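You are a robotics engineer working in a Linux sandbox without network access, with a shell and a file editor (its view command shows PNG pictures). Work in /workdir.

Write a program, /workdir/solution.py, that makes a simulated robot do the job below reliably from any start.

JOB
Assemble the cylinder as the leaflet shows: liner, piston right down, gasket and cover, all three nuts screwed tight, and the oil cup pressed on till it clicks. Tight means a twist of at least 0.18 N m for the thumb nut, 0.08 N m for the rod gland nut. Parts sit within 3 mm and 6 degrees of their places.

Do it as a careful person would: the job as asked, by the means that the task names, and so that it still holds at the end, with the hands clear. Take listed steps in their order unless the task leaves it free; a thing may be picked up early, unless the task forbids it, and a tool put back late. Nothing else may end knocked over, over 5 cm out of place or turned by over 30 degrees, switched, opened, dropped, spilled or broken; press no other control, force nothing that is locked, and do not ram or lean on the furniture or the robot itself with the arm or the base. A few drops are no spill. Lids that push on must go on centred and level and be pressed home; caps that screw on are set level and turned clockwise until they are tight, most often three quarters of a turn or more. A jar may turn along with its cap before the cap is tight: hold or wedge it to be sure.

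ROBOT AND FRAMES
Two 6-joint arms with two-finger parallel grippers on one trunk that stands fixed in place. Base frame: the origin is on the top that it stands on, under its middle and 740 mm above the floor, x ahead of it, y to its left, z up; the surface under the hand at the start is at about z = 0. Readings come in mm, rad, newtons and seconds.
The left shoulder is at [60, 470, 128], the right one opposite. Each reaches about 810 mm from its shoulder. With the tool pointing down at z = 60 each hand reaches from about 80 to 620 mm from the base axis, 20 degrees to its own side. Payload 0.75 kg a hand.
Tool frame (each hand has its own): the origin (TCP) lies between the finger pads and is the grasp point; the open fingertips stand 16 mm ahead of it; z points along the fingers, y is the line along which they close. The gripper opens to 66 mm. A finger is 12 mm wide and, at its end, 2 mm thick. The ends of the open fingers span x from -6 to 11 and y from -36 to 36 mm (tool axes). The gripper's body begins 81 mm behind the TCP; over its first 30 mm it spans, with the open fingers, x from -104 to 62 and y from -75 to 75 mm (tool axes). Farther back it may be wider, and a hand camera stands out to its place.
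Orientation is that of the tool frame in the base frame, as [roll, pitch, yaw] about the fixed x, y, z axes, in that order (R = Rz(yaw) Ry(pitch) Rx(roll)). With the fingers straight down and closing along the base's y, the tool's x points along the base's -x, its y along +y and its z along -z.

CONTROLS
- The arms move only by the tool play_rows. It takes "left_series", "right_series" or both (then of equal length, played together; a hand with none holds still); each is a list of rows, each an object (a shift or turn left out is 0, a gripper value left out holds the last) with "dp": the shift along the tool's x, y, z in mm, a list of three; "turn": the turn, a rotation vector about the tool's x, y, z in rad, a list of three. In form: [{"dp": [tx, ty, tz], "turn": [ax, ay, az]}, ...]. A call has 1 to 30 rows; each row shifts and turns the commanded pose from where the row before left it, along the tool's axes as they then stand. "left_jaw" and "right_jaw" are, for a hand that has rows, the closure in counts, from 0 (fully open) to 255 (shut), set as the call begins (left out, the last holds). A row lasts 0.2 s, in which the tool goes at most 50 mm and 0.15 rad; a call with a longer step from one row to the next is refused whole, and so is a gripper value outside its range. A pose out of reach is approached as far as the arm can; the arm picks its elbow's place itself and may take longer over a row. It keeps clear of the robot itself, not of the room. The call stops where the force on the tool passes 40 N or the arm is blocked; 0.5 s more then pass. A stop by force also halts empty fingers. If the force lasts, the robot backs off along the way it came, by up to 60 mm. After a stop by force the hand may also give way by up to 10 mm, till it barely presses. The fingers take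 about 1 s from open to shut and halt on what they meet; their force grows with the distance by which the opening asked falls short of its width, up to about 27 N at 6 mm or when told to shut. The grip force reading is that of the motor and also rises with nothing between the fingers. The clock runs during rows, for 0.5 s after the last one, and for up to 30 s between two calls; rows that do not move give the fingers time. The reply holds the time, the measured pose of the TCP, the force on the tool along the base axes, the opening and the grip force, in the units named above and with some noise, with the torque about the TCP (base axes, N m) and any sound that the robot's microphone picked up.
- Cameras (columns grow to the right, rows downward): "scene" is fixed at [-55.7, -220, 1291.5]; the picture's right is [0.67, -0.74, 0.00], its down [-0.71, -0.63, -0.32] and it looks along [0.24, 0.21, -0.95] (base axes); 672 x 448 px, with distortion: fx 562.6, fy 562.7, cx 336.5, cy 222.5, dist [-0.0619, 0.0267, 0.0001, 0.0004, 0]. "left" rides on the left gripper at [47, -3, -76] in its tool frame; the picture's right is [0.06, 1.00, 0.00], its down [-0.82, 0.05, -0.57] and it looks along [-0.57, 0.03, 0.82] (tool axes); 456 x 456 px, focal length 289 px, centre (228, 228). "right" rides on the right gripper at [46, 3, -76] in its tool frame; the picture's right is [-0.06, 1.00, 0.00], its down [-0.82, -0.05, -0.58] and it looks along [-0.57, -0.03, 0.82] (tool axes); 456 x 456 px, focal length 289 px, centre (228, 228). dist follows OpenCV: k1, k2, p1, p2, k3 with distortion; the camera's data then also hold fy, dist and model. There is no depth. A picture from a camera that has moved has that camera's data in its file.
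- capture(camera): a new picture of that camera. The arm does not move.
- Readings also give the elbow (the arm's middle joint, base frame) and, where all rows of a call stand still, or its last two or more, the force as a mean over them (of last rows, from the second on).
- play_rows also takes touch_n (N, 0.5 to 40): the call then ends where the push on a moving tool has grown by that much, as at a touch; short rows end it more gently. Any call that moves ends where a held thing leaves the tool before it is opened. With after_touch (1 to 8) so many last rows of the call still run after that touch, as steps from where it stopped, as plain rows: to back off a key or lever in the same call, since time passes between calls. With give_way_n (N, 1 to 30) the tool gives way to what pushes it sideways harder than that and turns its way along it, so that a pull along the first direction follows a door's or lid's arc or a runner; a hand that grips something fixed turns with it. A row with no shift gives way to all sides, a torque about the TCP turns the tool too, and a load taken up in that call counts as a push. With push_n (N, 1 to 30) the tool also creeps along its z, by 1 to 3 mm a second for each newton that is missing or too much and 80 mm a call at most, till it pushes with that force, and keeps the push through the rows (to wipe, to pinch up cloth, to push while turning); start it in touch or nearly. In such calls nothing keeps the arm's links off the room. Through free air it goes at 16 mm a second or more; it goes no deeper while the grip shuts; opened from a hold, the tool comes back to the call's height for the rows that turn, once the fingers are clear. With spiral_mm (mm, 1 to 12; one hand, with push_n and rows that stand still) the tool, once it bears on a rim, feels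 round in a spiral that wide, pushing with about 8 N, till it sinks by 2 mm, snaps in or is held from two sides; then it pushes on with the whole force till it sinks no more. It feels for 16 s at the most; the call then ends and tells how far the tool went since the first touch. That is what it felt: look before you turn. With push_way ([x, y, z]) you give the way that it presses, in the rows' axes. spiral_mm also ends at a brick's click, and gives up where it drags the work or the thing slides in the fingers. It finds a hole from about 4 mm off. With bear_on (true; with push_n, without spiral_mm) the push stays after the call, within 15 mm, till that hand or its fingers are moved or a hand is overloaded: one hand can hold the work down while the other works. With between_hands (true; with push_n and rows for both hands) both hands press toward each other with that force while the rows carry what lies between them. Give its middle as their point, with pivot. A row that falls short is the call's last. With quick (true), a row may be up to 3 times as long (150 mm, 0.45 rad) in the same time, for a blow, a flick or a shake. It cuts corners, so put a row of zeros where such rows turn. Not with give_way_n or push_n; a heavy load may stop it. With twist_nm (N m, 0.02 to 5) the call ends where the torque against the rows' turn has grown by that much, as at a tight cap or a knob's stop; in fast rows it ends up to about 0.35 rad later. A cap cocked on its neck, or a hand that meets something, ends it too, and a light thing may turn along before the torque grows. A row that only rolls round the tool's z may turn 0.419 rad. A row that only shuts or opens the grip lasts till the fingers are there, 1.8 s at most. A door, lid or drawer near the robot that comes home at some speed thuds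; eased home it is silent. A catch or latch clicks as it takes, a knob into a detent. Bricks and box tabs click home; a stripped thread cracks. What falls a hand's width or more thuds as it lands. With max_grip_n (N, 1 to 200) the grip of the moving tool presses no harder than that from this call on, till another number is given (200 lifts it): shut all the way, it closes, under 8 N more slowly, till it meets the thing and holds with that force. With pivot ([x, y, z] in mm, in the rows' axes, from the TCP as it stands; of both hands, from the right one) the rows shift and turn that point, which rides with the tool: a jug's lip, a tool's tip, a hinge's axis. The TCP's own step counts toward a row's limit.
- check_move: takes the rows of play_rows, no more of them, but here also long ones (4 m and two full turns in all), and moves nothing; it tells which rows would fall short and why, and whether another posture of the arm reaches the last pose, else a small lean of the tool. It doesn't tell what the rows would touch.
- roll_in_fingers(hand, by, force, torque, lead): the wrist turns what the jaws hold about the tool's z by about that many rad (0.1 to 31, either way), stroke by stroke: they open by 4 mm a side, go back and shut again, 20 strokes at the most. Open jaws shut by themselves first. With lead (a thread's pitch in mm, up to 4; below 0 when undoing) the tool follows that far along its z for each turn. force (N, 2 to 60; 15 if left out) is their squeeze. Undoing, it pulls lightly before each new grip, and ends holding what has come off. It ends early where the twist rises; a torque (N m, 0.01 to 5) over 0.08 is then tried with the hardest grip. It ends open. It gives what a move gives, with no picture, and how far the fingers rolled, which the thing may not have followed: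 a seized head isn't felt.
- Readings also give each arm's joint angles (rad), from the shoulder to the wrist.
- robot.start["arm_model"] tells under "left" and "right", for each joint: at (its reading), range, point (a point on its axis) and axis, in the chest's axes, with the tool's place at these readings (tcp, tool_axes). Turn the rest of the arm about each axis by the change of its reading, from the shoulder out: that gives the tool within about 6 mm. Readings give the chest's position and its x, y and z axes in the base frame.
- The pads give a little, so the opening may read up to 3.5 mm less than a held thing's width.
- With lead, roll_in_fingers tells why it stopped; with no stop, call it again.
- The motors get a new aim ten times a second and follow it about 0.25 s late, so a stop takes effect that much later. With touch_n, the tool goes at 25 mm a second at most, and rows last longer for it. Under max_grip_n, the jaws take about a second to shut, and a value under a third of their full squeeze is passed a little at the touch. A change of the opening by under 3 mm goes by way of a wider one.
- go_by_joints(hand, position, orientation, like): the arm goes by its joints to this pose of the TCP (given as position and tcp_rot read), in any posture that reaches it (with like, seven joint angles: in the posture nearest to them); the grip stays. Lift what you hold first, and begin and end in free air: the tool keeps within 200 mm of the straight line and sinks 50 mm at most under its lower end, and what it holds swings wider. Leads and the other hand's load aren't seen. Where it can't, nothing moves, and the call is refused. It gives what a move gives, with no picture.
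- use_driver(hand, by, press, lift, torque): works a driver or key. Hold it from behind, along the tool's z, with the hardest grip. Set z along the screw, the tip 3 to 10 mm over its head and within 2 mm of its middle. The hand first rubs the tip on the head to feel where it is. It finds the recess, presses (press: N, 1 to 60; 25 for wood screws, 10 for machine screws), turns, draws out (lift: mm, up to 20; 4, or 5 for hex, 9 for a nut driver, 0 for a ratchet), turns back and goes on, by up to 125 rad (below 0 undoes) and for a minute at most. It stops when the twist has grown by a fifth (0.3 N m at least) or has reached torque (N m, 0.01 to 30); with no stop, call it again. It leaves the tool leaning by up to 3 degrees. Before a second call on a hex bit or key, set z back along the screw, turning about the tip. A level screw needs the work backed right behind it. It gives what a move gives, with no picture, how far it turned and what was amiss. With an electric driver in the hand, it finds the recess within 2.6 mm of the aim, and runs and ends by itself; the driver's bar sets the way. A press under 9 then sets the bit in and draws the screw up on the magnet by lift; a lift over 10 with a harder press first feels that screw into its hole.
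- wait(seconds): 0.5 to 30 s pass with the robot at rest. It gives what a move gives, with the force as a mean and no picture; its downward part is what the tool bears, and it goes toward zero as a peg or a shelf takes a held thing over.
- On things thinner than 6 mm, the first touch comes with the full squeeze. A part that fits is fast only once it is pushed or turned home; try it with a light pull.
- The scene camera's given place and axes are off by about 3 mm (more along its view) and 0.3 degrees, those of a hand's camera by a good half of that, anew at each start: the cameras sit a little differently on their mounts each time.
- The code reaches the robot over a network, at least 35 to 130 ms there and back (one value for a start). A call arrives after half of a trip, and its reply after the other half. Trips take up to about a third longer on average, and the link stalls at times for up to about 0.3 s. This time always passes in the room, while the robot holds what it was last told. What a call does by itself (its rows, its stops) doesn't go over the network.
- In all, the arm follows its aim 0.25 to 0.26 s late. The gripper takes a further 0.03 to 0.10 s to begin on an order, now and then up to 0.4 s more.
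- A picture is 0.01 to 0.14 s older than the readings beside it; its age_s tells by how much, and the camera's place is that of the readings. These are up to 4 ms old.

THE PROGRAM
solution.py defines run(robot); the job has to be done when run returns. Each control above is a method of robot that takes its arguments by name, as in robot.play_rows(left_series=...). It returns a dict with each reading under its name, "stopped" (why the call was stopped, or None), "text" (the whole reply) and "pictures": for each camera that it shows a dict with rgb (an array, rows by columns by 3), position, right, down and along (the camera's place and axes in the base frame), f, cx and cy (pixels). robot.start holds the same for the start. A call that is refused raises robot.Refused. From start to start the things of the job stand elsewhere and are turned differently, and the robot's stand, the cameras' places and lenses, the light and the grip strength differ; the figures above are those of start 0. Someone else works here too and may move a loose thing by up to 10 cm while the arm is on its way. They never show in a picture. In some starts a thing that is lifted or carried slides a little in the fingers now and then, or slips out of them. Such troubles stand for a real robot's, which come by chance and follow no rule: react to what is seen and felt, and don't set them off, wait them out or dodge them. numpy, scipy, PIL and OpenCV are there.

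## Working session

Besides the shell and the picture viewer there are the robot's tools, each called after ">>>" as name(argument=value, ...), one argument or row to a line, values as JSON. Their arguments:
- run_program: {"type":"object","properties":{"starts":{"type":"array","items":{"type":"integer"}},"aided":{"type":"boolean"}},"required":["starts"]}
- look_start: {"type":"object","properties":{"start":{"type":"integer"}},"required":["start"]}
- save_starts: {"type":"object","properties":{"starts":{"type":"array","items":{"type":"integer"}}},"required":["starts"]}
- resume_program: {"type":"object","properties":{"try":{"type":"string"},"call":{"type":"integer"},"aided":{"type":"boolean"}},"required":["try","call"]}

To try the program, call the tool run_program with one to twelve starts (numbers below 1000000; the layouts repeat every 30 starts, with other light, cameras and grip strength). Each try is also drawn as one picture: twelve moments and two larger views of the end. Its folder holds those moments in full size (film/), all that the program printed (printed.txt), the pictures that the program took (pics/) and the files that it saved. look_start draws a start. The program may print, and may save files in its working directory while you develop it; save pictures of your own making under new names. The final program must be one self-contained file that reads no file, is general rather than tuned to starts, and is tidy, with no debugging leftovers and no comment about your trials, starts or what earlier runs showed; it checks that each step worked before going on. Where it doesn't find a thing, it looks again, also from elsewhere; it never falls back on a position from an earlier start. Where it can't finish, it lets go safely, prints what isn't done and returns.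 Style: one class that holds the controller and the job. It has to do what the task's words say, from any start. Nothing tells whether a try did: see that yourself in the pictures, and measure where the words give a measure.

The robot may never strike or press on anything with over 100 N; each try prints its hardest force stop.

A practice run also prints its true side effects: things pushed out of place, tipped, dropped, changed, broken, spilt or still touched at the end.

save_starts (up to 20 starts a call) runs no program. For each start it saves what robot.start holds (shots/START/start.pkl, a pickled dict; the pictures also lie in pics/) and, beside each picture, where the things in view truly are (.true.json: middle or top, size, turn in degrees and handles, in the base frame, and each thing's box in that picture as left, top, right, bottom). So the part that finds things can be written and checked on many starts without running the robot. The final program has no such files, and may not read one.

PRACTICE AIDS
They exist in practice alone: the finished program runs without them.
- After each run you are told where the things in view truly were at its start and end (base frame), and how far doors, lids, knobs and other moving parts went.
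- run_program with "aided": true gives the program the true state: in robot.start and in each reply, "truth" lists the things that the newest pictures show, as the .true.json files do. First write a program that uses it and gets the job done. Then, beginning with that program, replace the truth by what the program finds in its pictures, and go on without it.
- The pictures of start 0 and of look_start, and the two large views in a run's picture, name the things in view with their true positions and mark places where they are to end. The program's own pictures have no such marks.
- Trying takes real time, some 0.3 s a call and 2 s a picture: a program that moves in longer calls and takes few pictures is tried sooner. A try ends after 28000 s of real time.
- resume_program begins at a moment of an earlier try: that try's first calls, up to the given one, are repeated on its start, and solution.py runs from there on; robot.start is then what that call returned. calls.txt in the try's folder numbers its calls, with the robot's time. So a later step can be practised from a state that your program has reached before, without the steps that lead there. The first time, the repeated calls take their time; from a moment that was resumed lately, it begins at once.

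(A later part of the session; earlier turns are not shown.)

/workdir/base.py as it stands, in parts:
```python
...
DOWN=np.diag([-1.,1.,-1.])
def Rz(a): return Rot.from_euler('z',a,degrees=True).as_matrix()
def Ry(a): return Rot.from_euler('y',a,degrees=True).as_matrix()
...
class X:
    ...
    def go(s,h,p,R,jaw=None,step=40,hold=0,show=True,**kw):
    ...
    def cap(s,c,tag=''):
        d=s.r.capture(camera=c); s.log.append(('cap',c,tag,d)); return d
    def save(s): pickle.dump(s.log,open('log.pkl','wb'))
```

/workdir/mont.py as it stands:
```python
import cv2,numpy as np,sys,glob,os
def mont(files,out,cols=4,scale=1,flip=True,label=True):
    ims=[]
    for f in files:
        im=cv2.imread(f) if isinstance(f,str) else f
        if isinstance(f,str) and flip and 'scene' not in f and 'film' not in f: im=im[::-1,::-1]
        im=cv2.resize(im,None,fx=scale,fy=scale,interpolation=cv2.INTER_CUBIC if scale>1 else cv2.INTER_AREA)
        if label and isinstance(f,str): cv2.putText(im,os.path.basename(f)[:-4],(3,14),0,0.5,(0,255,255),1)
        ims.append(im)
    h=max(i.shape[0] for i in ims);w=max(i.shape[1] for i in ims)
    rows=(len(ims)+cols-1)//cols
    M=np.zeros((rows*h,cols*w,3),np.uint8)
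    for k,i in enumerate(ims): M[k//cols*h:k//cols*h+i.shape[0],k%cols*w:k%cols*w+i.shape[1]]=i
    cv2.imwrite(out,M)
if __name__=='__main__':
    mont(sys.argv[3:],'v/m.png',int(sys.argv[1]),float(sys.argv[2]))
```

View /workdir/v/m.png

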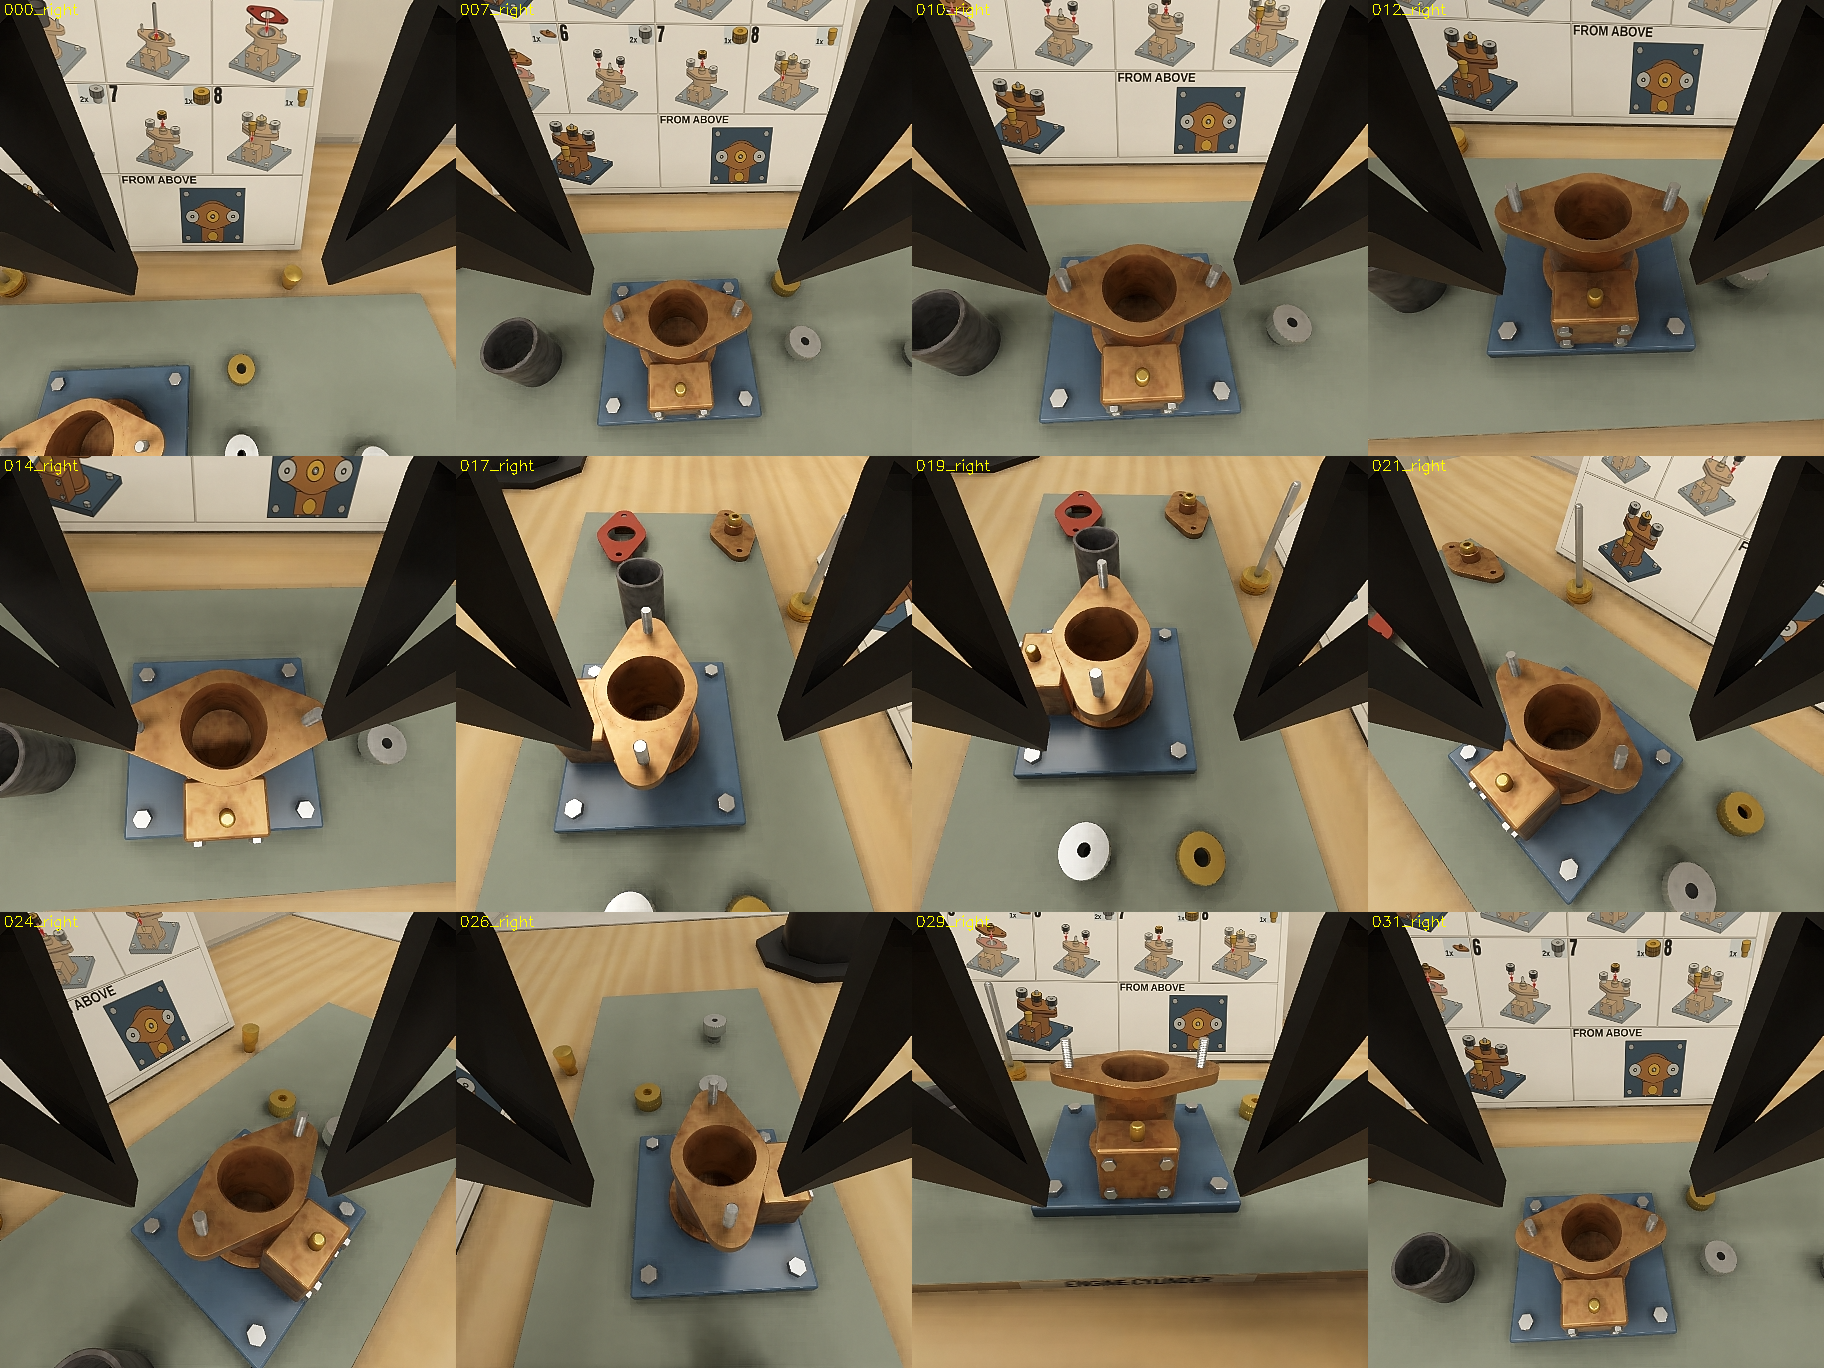

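View /workdir/runs/004_start0/film.png

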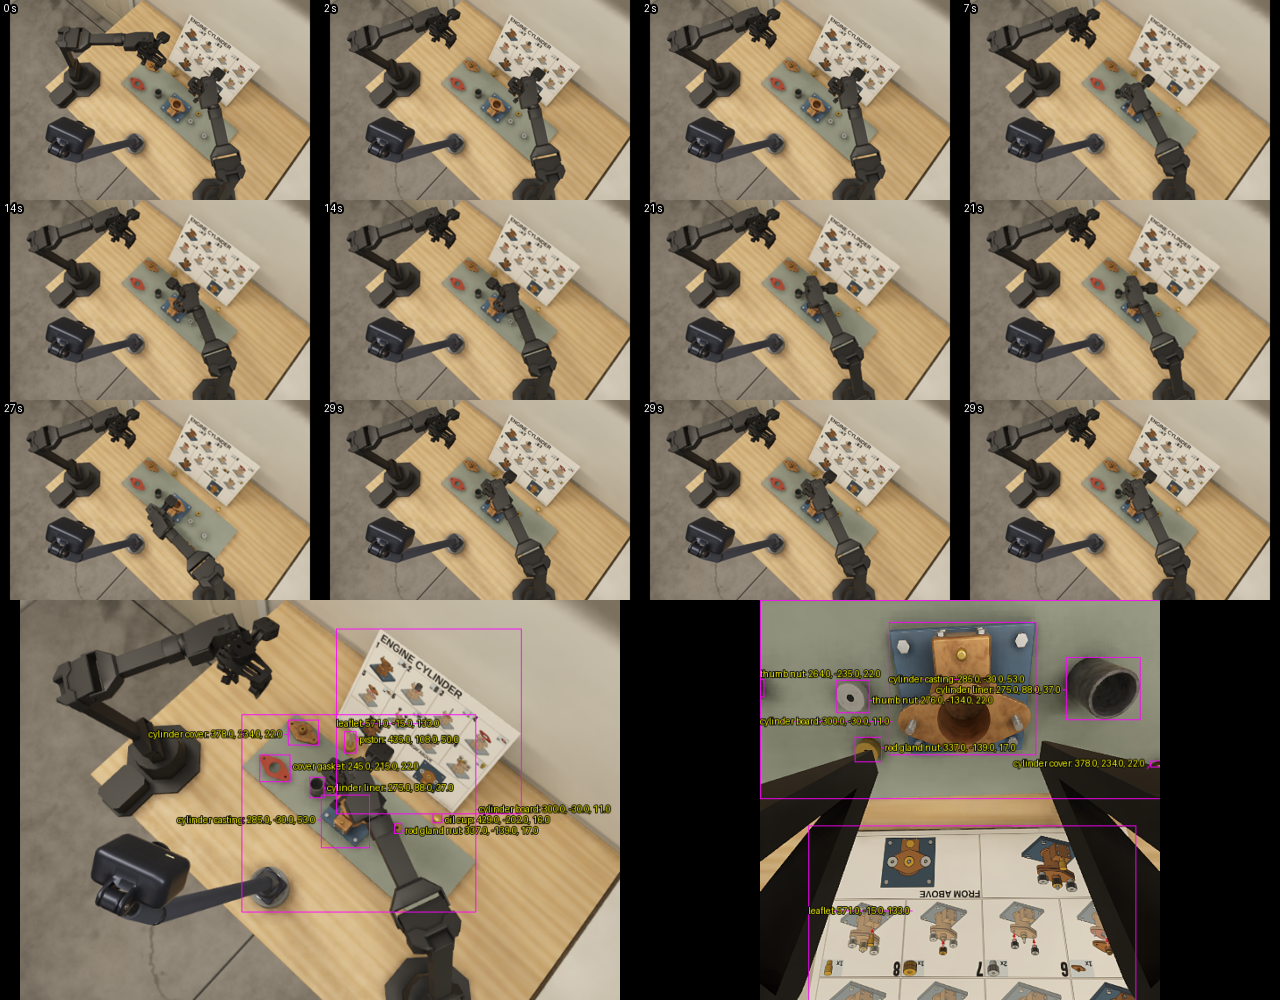

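```bash
cd /workdir && python3 -c "
import pickle,numpy as np
from scipy.spatial.transform import Rotation as Rot
np.set_printoptions(precision=3,suppress=True,linewidth=200)
for s in range(0,30,3):
    d=pickle.load(open(f'shots/{s}/start.pkl','rb'))
    for h in ('left','right'):
        c=d['pictures'][h]; R=Rot.from_euler('xyz',d[h+'_tcp_rot']).as_matrix()
        print(s,h,c['f'],c['cx'],c['cy'],c.get('dist'),c['rgb'].shape,R.T@(c['position']-d[h+'_position']),R.T@c['right'],R.T@c['along'])
    c=d['pictures']['scene']; print('   ',c['f'],c['cx'],c['cy'],c.get('dist'),c.get('model'))
log=pickle.load(open('runs/004_start0/log.pkl','rb'))
print([ (k,v if k not in('pictures','truth') else '') for k,v in log[-2][3].items()]); print(log[-2][3]['pictures']['right'].keys()); print(log[-2][3]['truth'])
"
cat > e2.py <<'E'
def look(x,h,target,dist,az,el,roll=0):
    """camera at distance from target, azimuth az of view direction, elevation el below horizontal"""
    R=Rz(az)@Ry(el-55)@DOWN
    along=R@np.array([-0.57,0,0.82])
    cam=np.array(target,float)-along*dist
    p=cam-R@np.array([46.5,0,-76])
    x.go(h,p,R,hold=2); x.cap(h)
def run(robot):
    x=X(robot)
    x.go('right',[300,-330,260],DOWN)
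    # gasket, liner, cover, piston with the left hand
    for t,d,az,el in [([245,215,22],150,0,80),([245,215,22],150,0,55),([245,215,22],160,0,35),([245,215,22],160,-90,45),([245,215,22],160,-45,60),
                      ([378,234,18],150,-90,85),([378,234,18],150,-90,55),([378,234,18],150,-45,45),([378,234,18],150,0,55),([378,234,18],150,0,35)]:
        look(x,'left',t,d,az,el)
    x.go('left',x.cmd['left'][0]+[0,0,100],x.cmd['left'][1])
    for t,d,az,el in [([275,88,50],160,0,55),([275,88,50],160,0,80),([275,88,50],160,-90,40),([435,108,40],170,-45,40),([435,108,40],170,-90,45),([435,108,40],170,0,45)]:
        look(x,'left',t,d,az,el)
    x.go('left',[300,330,260],DOWN)
    for t,d,az,el in [([264,-235,22],140,0,55),([264,-235,22],140,0,30),([264,-235,22],140,90,80),([264,-235,22],140,90,30),([337,-139,17],140,90,55),([337,-139,17],140,45,35),([429,-202,16],140,45,35),([429,-202,16],140,0,40),([429,-202,16],140,90,55),([429,-202,16],140,90,75)]:
        look(x,'right',t,d,az,el)
    x.go('right',[280,-250,200],DOWN)
    for j in (0,60,120,180,220,255):
        x.go('right',[280,-250,200],Ry(35)@DOWN,jaw=j,hold=6); x.cap('right')
    x.save()
E
cat base.py e2.py > solution.py
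```

```text
0 left 288.9 228.0 228.0 None (456, 456, 3) [ 47.052  -2.109 -76.066] [ 0.059  0.998 -0.   ] [-0.573  0.034  0.819]
0 right 288.9 228.0 228.0 None (456, 456, 3) [ 46.768   2.401 -76.018] [-0.06   0.998 -0.001] [-0.574 -0.033  0.818]
    562.6 336.5 222.5 [-0.062  0.027  0.     0.     0.   ] radial
3 left 288.9 228.0 228.0 None (456, 456, 3) [ 45.976  -1.79  -76.518] [ 0.06   0.998 -0.   ] [-0.575  0.035  0.818]
3 right 288.9 228.0 228.0 None (456, 456, 3) [ 47.14    3.003 -75.976] [-0.061  0.998 -0.001] [-0.574 -0.035  0.818]
    562.6 336.5 222.5 [-0.062  0.027  0.     0.     0.   ] radial
6 left 288.9 228.0 228.0 None (456, 456, 3) [ 45.373  -2.11  -76.53 ] [ 0.06   0.998 -0.   ] [-0.574  0.035  0.818]
6 right 288.9 228.0 228.0 None (456, 456, 3) [ 47.218   3.268 -75.795] [-0.059  0.998  0.001] [-0.573 -0.034  0.819]
    559.1 336.5 222.5 [-0.062  0.027  0.     0.     0.   ] radial
9 left 288.9 228.0 228.0 None (456, 456, 3) [ 45.93   -1.945 -76.43 ] [0.058 0.998 0.   ] [-0.574  0.033  0.818]
9 right 288.9 228.0 228.0 None (456, 456, 3) [ 47.065   3.358 -75.828] [-0.059  0.998 -0.001] [-0.573 -0.033  0.819]
    471.9 336.5 222.5 [-0.062  0.027  0.     0.     0.   ] radial
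12 left 288.9 228.0 228.0 None (456, 456, 3) [ 46.171  -3.562 -76.013] [ 0.061  0.998 -0.   ] [-0.575  0.035  0.817]
12 right 288.9 228.0 228.0 None (456, 456, 3) [ 45.772   3.25  -76.247] [-0.06   0.998 -0.   ] [-0.575 -0.034  0.818]
    478.1 336.5 222.5 [-0.062  0.027  0.     0.     0.   ] radial
15 left 288.9 228.0 228.0 None (456, 456, 3) [ 47.15   -3.482 -76.378] [ 0.059  0.998 -0.002] [-0.573  0.036  0.819]
15 right 288.9 228.0 228.0 None (456, 456, 3) [ 45.824   2.73  -75.945] [-0.06   0.998 -0.   ] [-0.575 -0.034  0.818]
    526.9 336.5 222.5 [-0.062  0.027  0.     0.     0.   ] radial
18 left 288.9 228.0 228.0 None (456, 456, 3) [ 45.779  -1.923 -76.424] [0.061 0.998 0.   ] [-0.574  0.035  0.818]
18 right 288.9 228.0 228.0 None (456, 456, 3) [ 47.21    2.903 -76.006] [-0.058  0.998  0.   ] [-0.574 -0.034  0.818]
    493.8 336.5 222.5 [-0.062  0.027  0.     0.     0.   ] radial
21 left 288.9 228.0 228.0 None (456, 456, 3) [ 46.68   -1.756 -76.406] [0.061 0.998 0.001] [-0.575  0.034  0.818]
21 right 288.9 228.0 228.0 None (456, 456, 3) [ 46.765   2.376 -75.828] [-0.06   0.998  0.001] [-0.574 -0.035  0.818]
    562.6 336.5 222.5 [-0.062  0.027  0.     0.     0.   ] radial
24 left 288.9 228.0 228.0 None (456, 456, 3) [ 46.433  -3.919 -76.13 ] [ 0.06   0.998 -0.001] [-0.575  0.035  0.817]
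24 right 288.9 228.0 228.0 None (456, 456, 3) [ 45.818   3.33  -76.033] [-0.06   0.998 -0.   ] [-0.573 -0.035  0.819]
    562.6 336.5 222.5 [-0.062  0.027  0.     0.     0.   ] radial
27 left 288.9 228.0 228.0 None (456, 456, 3) [ 45.604  -2.095 -76.279] [0.06  0.998 0.001] [-0.574  0.034  0.818]
27 right 288.9 228.0 228.0 None (456, 456, 3) [ 47.662   2.753 -75.845] [-0.06   0.998  0.001] [-0.575 -0.036  0.818]
    545.3 336.5 222.5 [-0.062  0.027  0.     0.     0.   ] radial
[('stopped', None), ('text', 'taken'), ('taken', ''), ('truth', ''), ('pictures', '')]
dict_keys(['position', 'right', 'down', 'along', 'f', 'cx', 'cy', 'age_s', 'rgb'])
[{'name': 'cylinder liner', 'centre': [275.0, 88.0, 37.0], 'size': [38.0, 38.0, 56.0], 'yaw': -18.0, 'tilt': 0, 'foot_top_z': [9.0, 65.0]}, {'name': 'piston', 'centre': [435.0, 108.0, 50.0], 'size': [30.0, 30.0, 100.0], 'yaw': 26.0, 'tilt': 0, 'foot_top_z': [0.0, 100.0]}, {'name': 'cover gasket', 'centre': [245.0, 215.0, 22.0], 'size': [104.0, 56.0, 2.0], 'yaw': -90.0, 'tilt': 0, 'foot_top_z': [21.0, 23.0]}, {'name': 'cylinder cover', 'centre': [378.0, 234.0, 22.0], 'size': [104.0, 56.0, 25.0], 'yaw': 94.0, 'tilt': 0, 'foot_top_z': [9.0, 34.0]}, {'name': 'thumb nut', 'centre': [276.0, -134.0, 22.0], 'size': [26.0, 26.0, 25.0], 'yaw': 110.0, 'tilt': 0, 'foot_top_z': [9.0, 34.0]}, {'name': 'thumb nut', 'centre': [264.0, -235.0, 22.0], 'size': [26.0, 26.0, 25.0], 'yaw': 104.0, 'tilt': 0, 'foot_top_z': [9.0, 34.0]}, {'name': 'rod gland nut', 'centre': [337.0, -139.0, 17.0], 'size': [25.0, 25.0, 15.0], 'yaw': 152.0, 'tilt': 0, 'foot_top_z': [9.0, 24.0]}, {'name': 'cylinder casting', 'centre': [285.0, -30.0, 53.0], 'size': [124.0, 116.0, 87.0], 'yaw': -90.0, 'tilt': 0, 'foot_top_z': [9.0, 96.0]}, {'name': 'cylinder board', 'centre': [300.0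, -30.0, 11.0], 'size': [640.0, 220.0, 21.0], 'yaw': -90.0, 'tilt': 0, 'foot_top_z': [0.0, 21.0]}, {'name': 'leaflet', 'centre': [571.0, -15.0, 133.0], 'size': [420.0, 193.0, 265.0], 'yaw': -90.0, 'tilt': 0, 'foot_top_z': [0.0, 265.0]}]
```

>>> run_program(
  starts=[0],
)

```text
start 0: the program ran to its end; ended at 86 s after 68 calls; force stops 0; side effects: none; picture: runs/005_start0/film.png
truly, at the start (base frame, mm): cylinder liner middle [275.0, 88.0, 37.0], turned -18.0 degrees; piston middle [435.0, 108.0, 50.0], turned 26.0 degrees; cover gasket middle [245.0, 215.0, 22.0], turned -90.0 degrees; cylinder cover middle [378.0, 234.0, 22.0], turned 94.0 degrees; thumb nut middle [276.0, -134.0, 22.0], turned 110.0 degrees; thumb nut middle [264.0, -235.0, 22.0], turned 104.0 degrees; rod gland nut middle [337.0, -139.0, 17.0], turned 152.0 degrees; oil cup middle [429.0, -202.0, 16.0], turned -124.0 degrees; cylinder casting middle [285.0, -30.0, 53.0], turned -90.0 degrees; cylinder board middle [300.0, -30.0, 11.0], turned -90.0 degrees; leaflet middle [571.0, -15.0, 133.0], turned -90.0 degrees
truly, at the end (base frame, mm): cylinder liner middle [275.0, 88.0, 37.0], turned -18.0 degrees; piston middle [435.0, 108.0, 50.0], turned 26.0 degrees; cover gasket middle [245.0, 215.0, 22.0], turned -90.0 degrees; cylinder cover middle [378.0, 234.0, 22.0], turned 94.0 degrees; thumb nut middle [276.0, -133.0, 22.0], turned 115.0 degrees; thumb nut middle [288.0, -221.0, 21.0], turned 106.0 degrees; rod gland nut middle [337.0, -139.0, 17.0], turned 152.0 degrees; cylinder casting middle [285.0, -30.0, 53.0], turned -90.0 degrees; cylinder board middle [300.0, -30.0, 11.0], turned -90.0 degrees; leaflet middle [571.0, -15.0, 133.0],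 turned -90.0 degrees
[-0.32  0.29  0.26] F [2.8, -1.1, -2.5] M [-0.02, -0.23, 0.03] gap 66.1 0.1 
 right t 46.4 cmd [ 230.7 -235.    60.8] err [0.8 1.2 4.4] rot [ 0.49 -0.52  0.04] F [-0.1, 1.1, 4.0] M [-0.19, 0.27, -0.04] gap 66.0 0.2 
 right t 48.3 cmd [ 217.42 -235.     43.09] err [2.58 0.4  2.01] rot [ 0.29 -0.38 -0.47] F [1.9, 4.1, 1.1] M [-0.22, 0.05, -0.18] gap 66.0 0.1 
 right t 52.1 cmd [ 264.   -248.78   71.24] err [-0.4   0.08  1.56] rot [ 0.59 -0.24 -0.3 ] F [-4.4, -6.0, -0.9] M [0.3, -0.03, -0.02] gap 66.0 0.0 
 right t 54.5 cmd [ 264.   -281.58   43.09] err [0.3  2.08 0.31] rot [0.38 0.08 0.14] F [6.0, 3.9, -1.1] M [-0.05, 0.14, 0.15] gap 66.0 0.1 
 right t 56.4 cmd [ 337.  -172.3   55.8] err [-1.  -0.2  1.2] rot [ 0.57 -0.21 -0.13] F [-5.5, -6.6, -0.4] M [0.28, -0.16, -0.04] gap 66.0 0.2 
 right t 58.9 cmd [ 305.49 -170.51   42.07] err [ 3.81 -1.69 -1.27] rot [-0.03 -0.02 -0.4 ] F [6.0, 4.7, -0.3] M [-0.12, 0.25, -0.03] gap 65.9 0.0 
 right t 60.5 cmd [ 397.49 -233.51   41.07] err [-1.09 -0.09  1.73] rot [ 0.62 -0.19  0.12] F [-6.2, -3.8, -0.3] M [0.07, -0.32, 0.03] gap 65.9 0.1 
 right t 63.0 cmd [ 386.79 -202.     44.86] err [-0.79 -1.1   1.94] rot [ 0.59 -0.18 -0.05] F [-4.9, -5.7, 0.7] M [0.26, -0.1, 0.02] gap 65.9 0.1 
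 right t 66.6 cmd [ 429.  -235.3   54.8] err [-1.6  0.9  1.4] rot [0.4  0.21 0.28] F [-8.0, -4.3, -0.2] M [0.09, -0.31, -0.01] gap 65.9 0.1 
 right t 68.2 cmd [ 429.   -220.02   63.85] err [-1.5   0.52  1.95] rot [ 0.52  0.02 -0.02] F [-6.9, -7.0, -0.4] M [0.23, -0.11, 0.04] gap 65.9 0.1 
 right t 71.5 cmd [ 280. -250.  200.] err [ 1.4 -0.2 -0.6] rot [0.09 0.23 0.38] F [5.6, 4.5, 3.0] M [-0.23, 0.11, 0.0] gap 65.9 0.0 
 right t 74.3 cmd [ 280. -250.  200.] err [-1.7 -0.7  1.3] rot [ 0.26 -0.28  0.14] F [-6.7, -3.6, -2.5] M [0.07, -0.31, -0.13] gap 65.9 0.0 
 right t 76.6 cmd [ 280. -250.  200.] err [-1.3 -0.4  1.2] rot [ 0.5  -0.1   0.14] F [-7.0, -4.2, -2.6] M [0.16, -0.22, -0.07] gap 49.9 0.1 
 right t 78.8 cmd [ 280. -250.  200.] err [-1.   0.   1.2] rot [ 0.59 -0.1   0.19] F [-2.9, -1.4, -0.4] M [-0.09, 0.13, 0.03] gap 35.1 0.1 
 right t 81.1 cmd [ 280. -250.  200.] err [-0.9  0.   1.3] rot [ 0.5  -0.1   0.26] F [-4.0, -1.8, -1.4] M [0.1, -0.23, -0.07] gap 19.3 0.1 
 right t 83.3 cmd [ 280. -250.  200.] err [-0.8  0.   1.3] rot [ 0.5  -0.1   0.26] F [-4.4, -2.8, -1.5] M [0.12, -0.19, -0.05] gap 9.9 0.1 
 right t 85.6 cmd [ 280. -250.  200.] err [-0.8  0.1  1.3] rot [ 0.5  -0.1   0.26] F [0.4, 0.2, 1.7] M [-0.09, 0.18, 0.04] gap 0.3 20.6
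```

```bash
cd /workdir && python3 mont.py 4 1 $(ls runs/005_start0/pics/0[0-9][0-9]_left.png | tail -n +2); cp v/m.png v/a.png;  python3 mont.py 4 1 $(ls runs/005_start0/pics/0[0-9][0-9]_right.png | tail -n +2)
```

```text
(no output)
```

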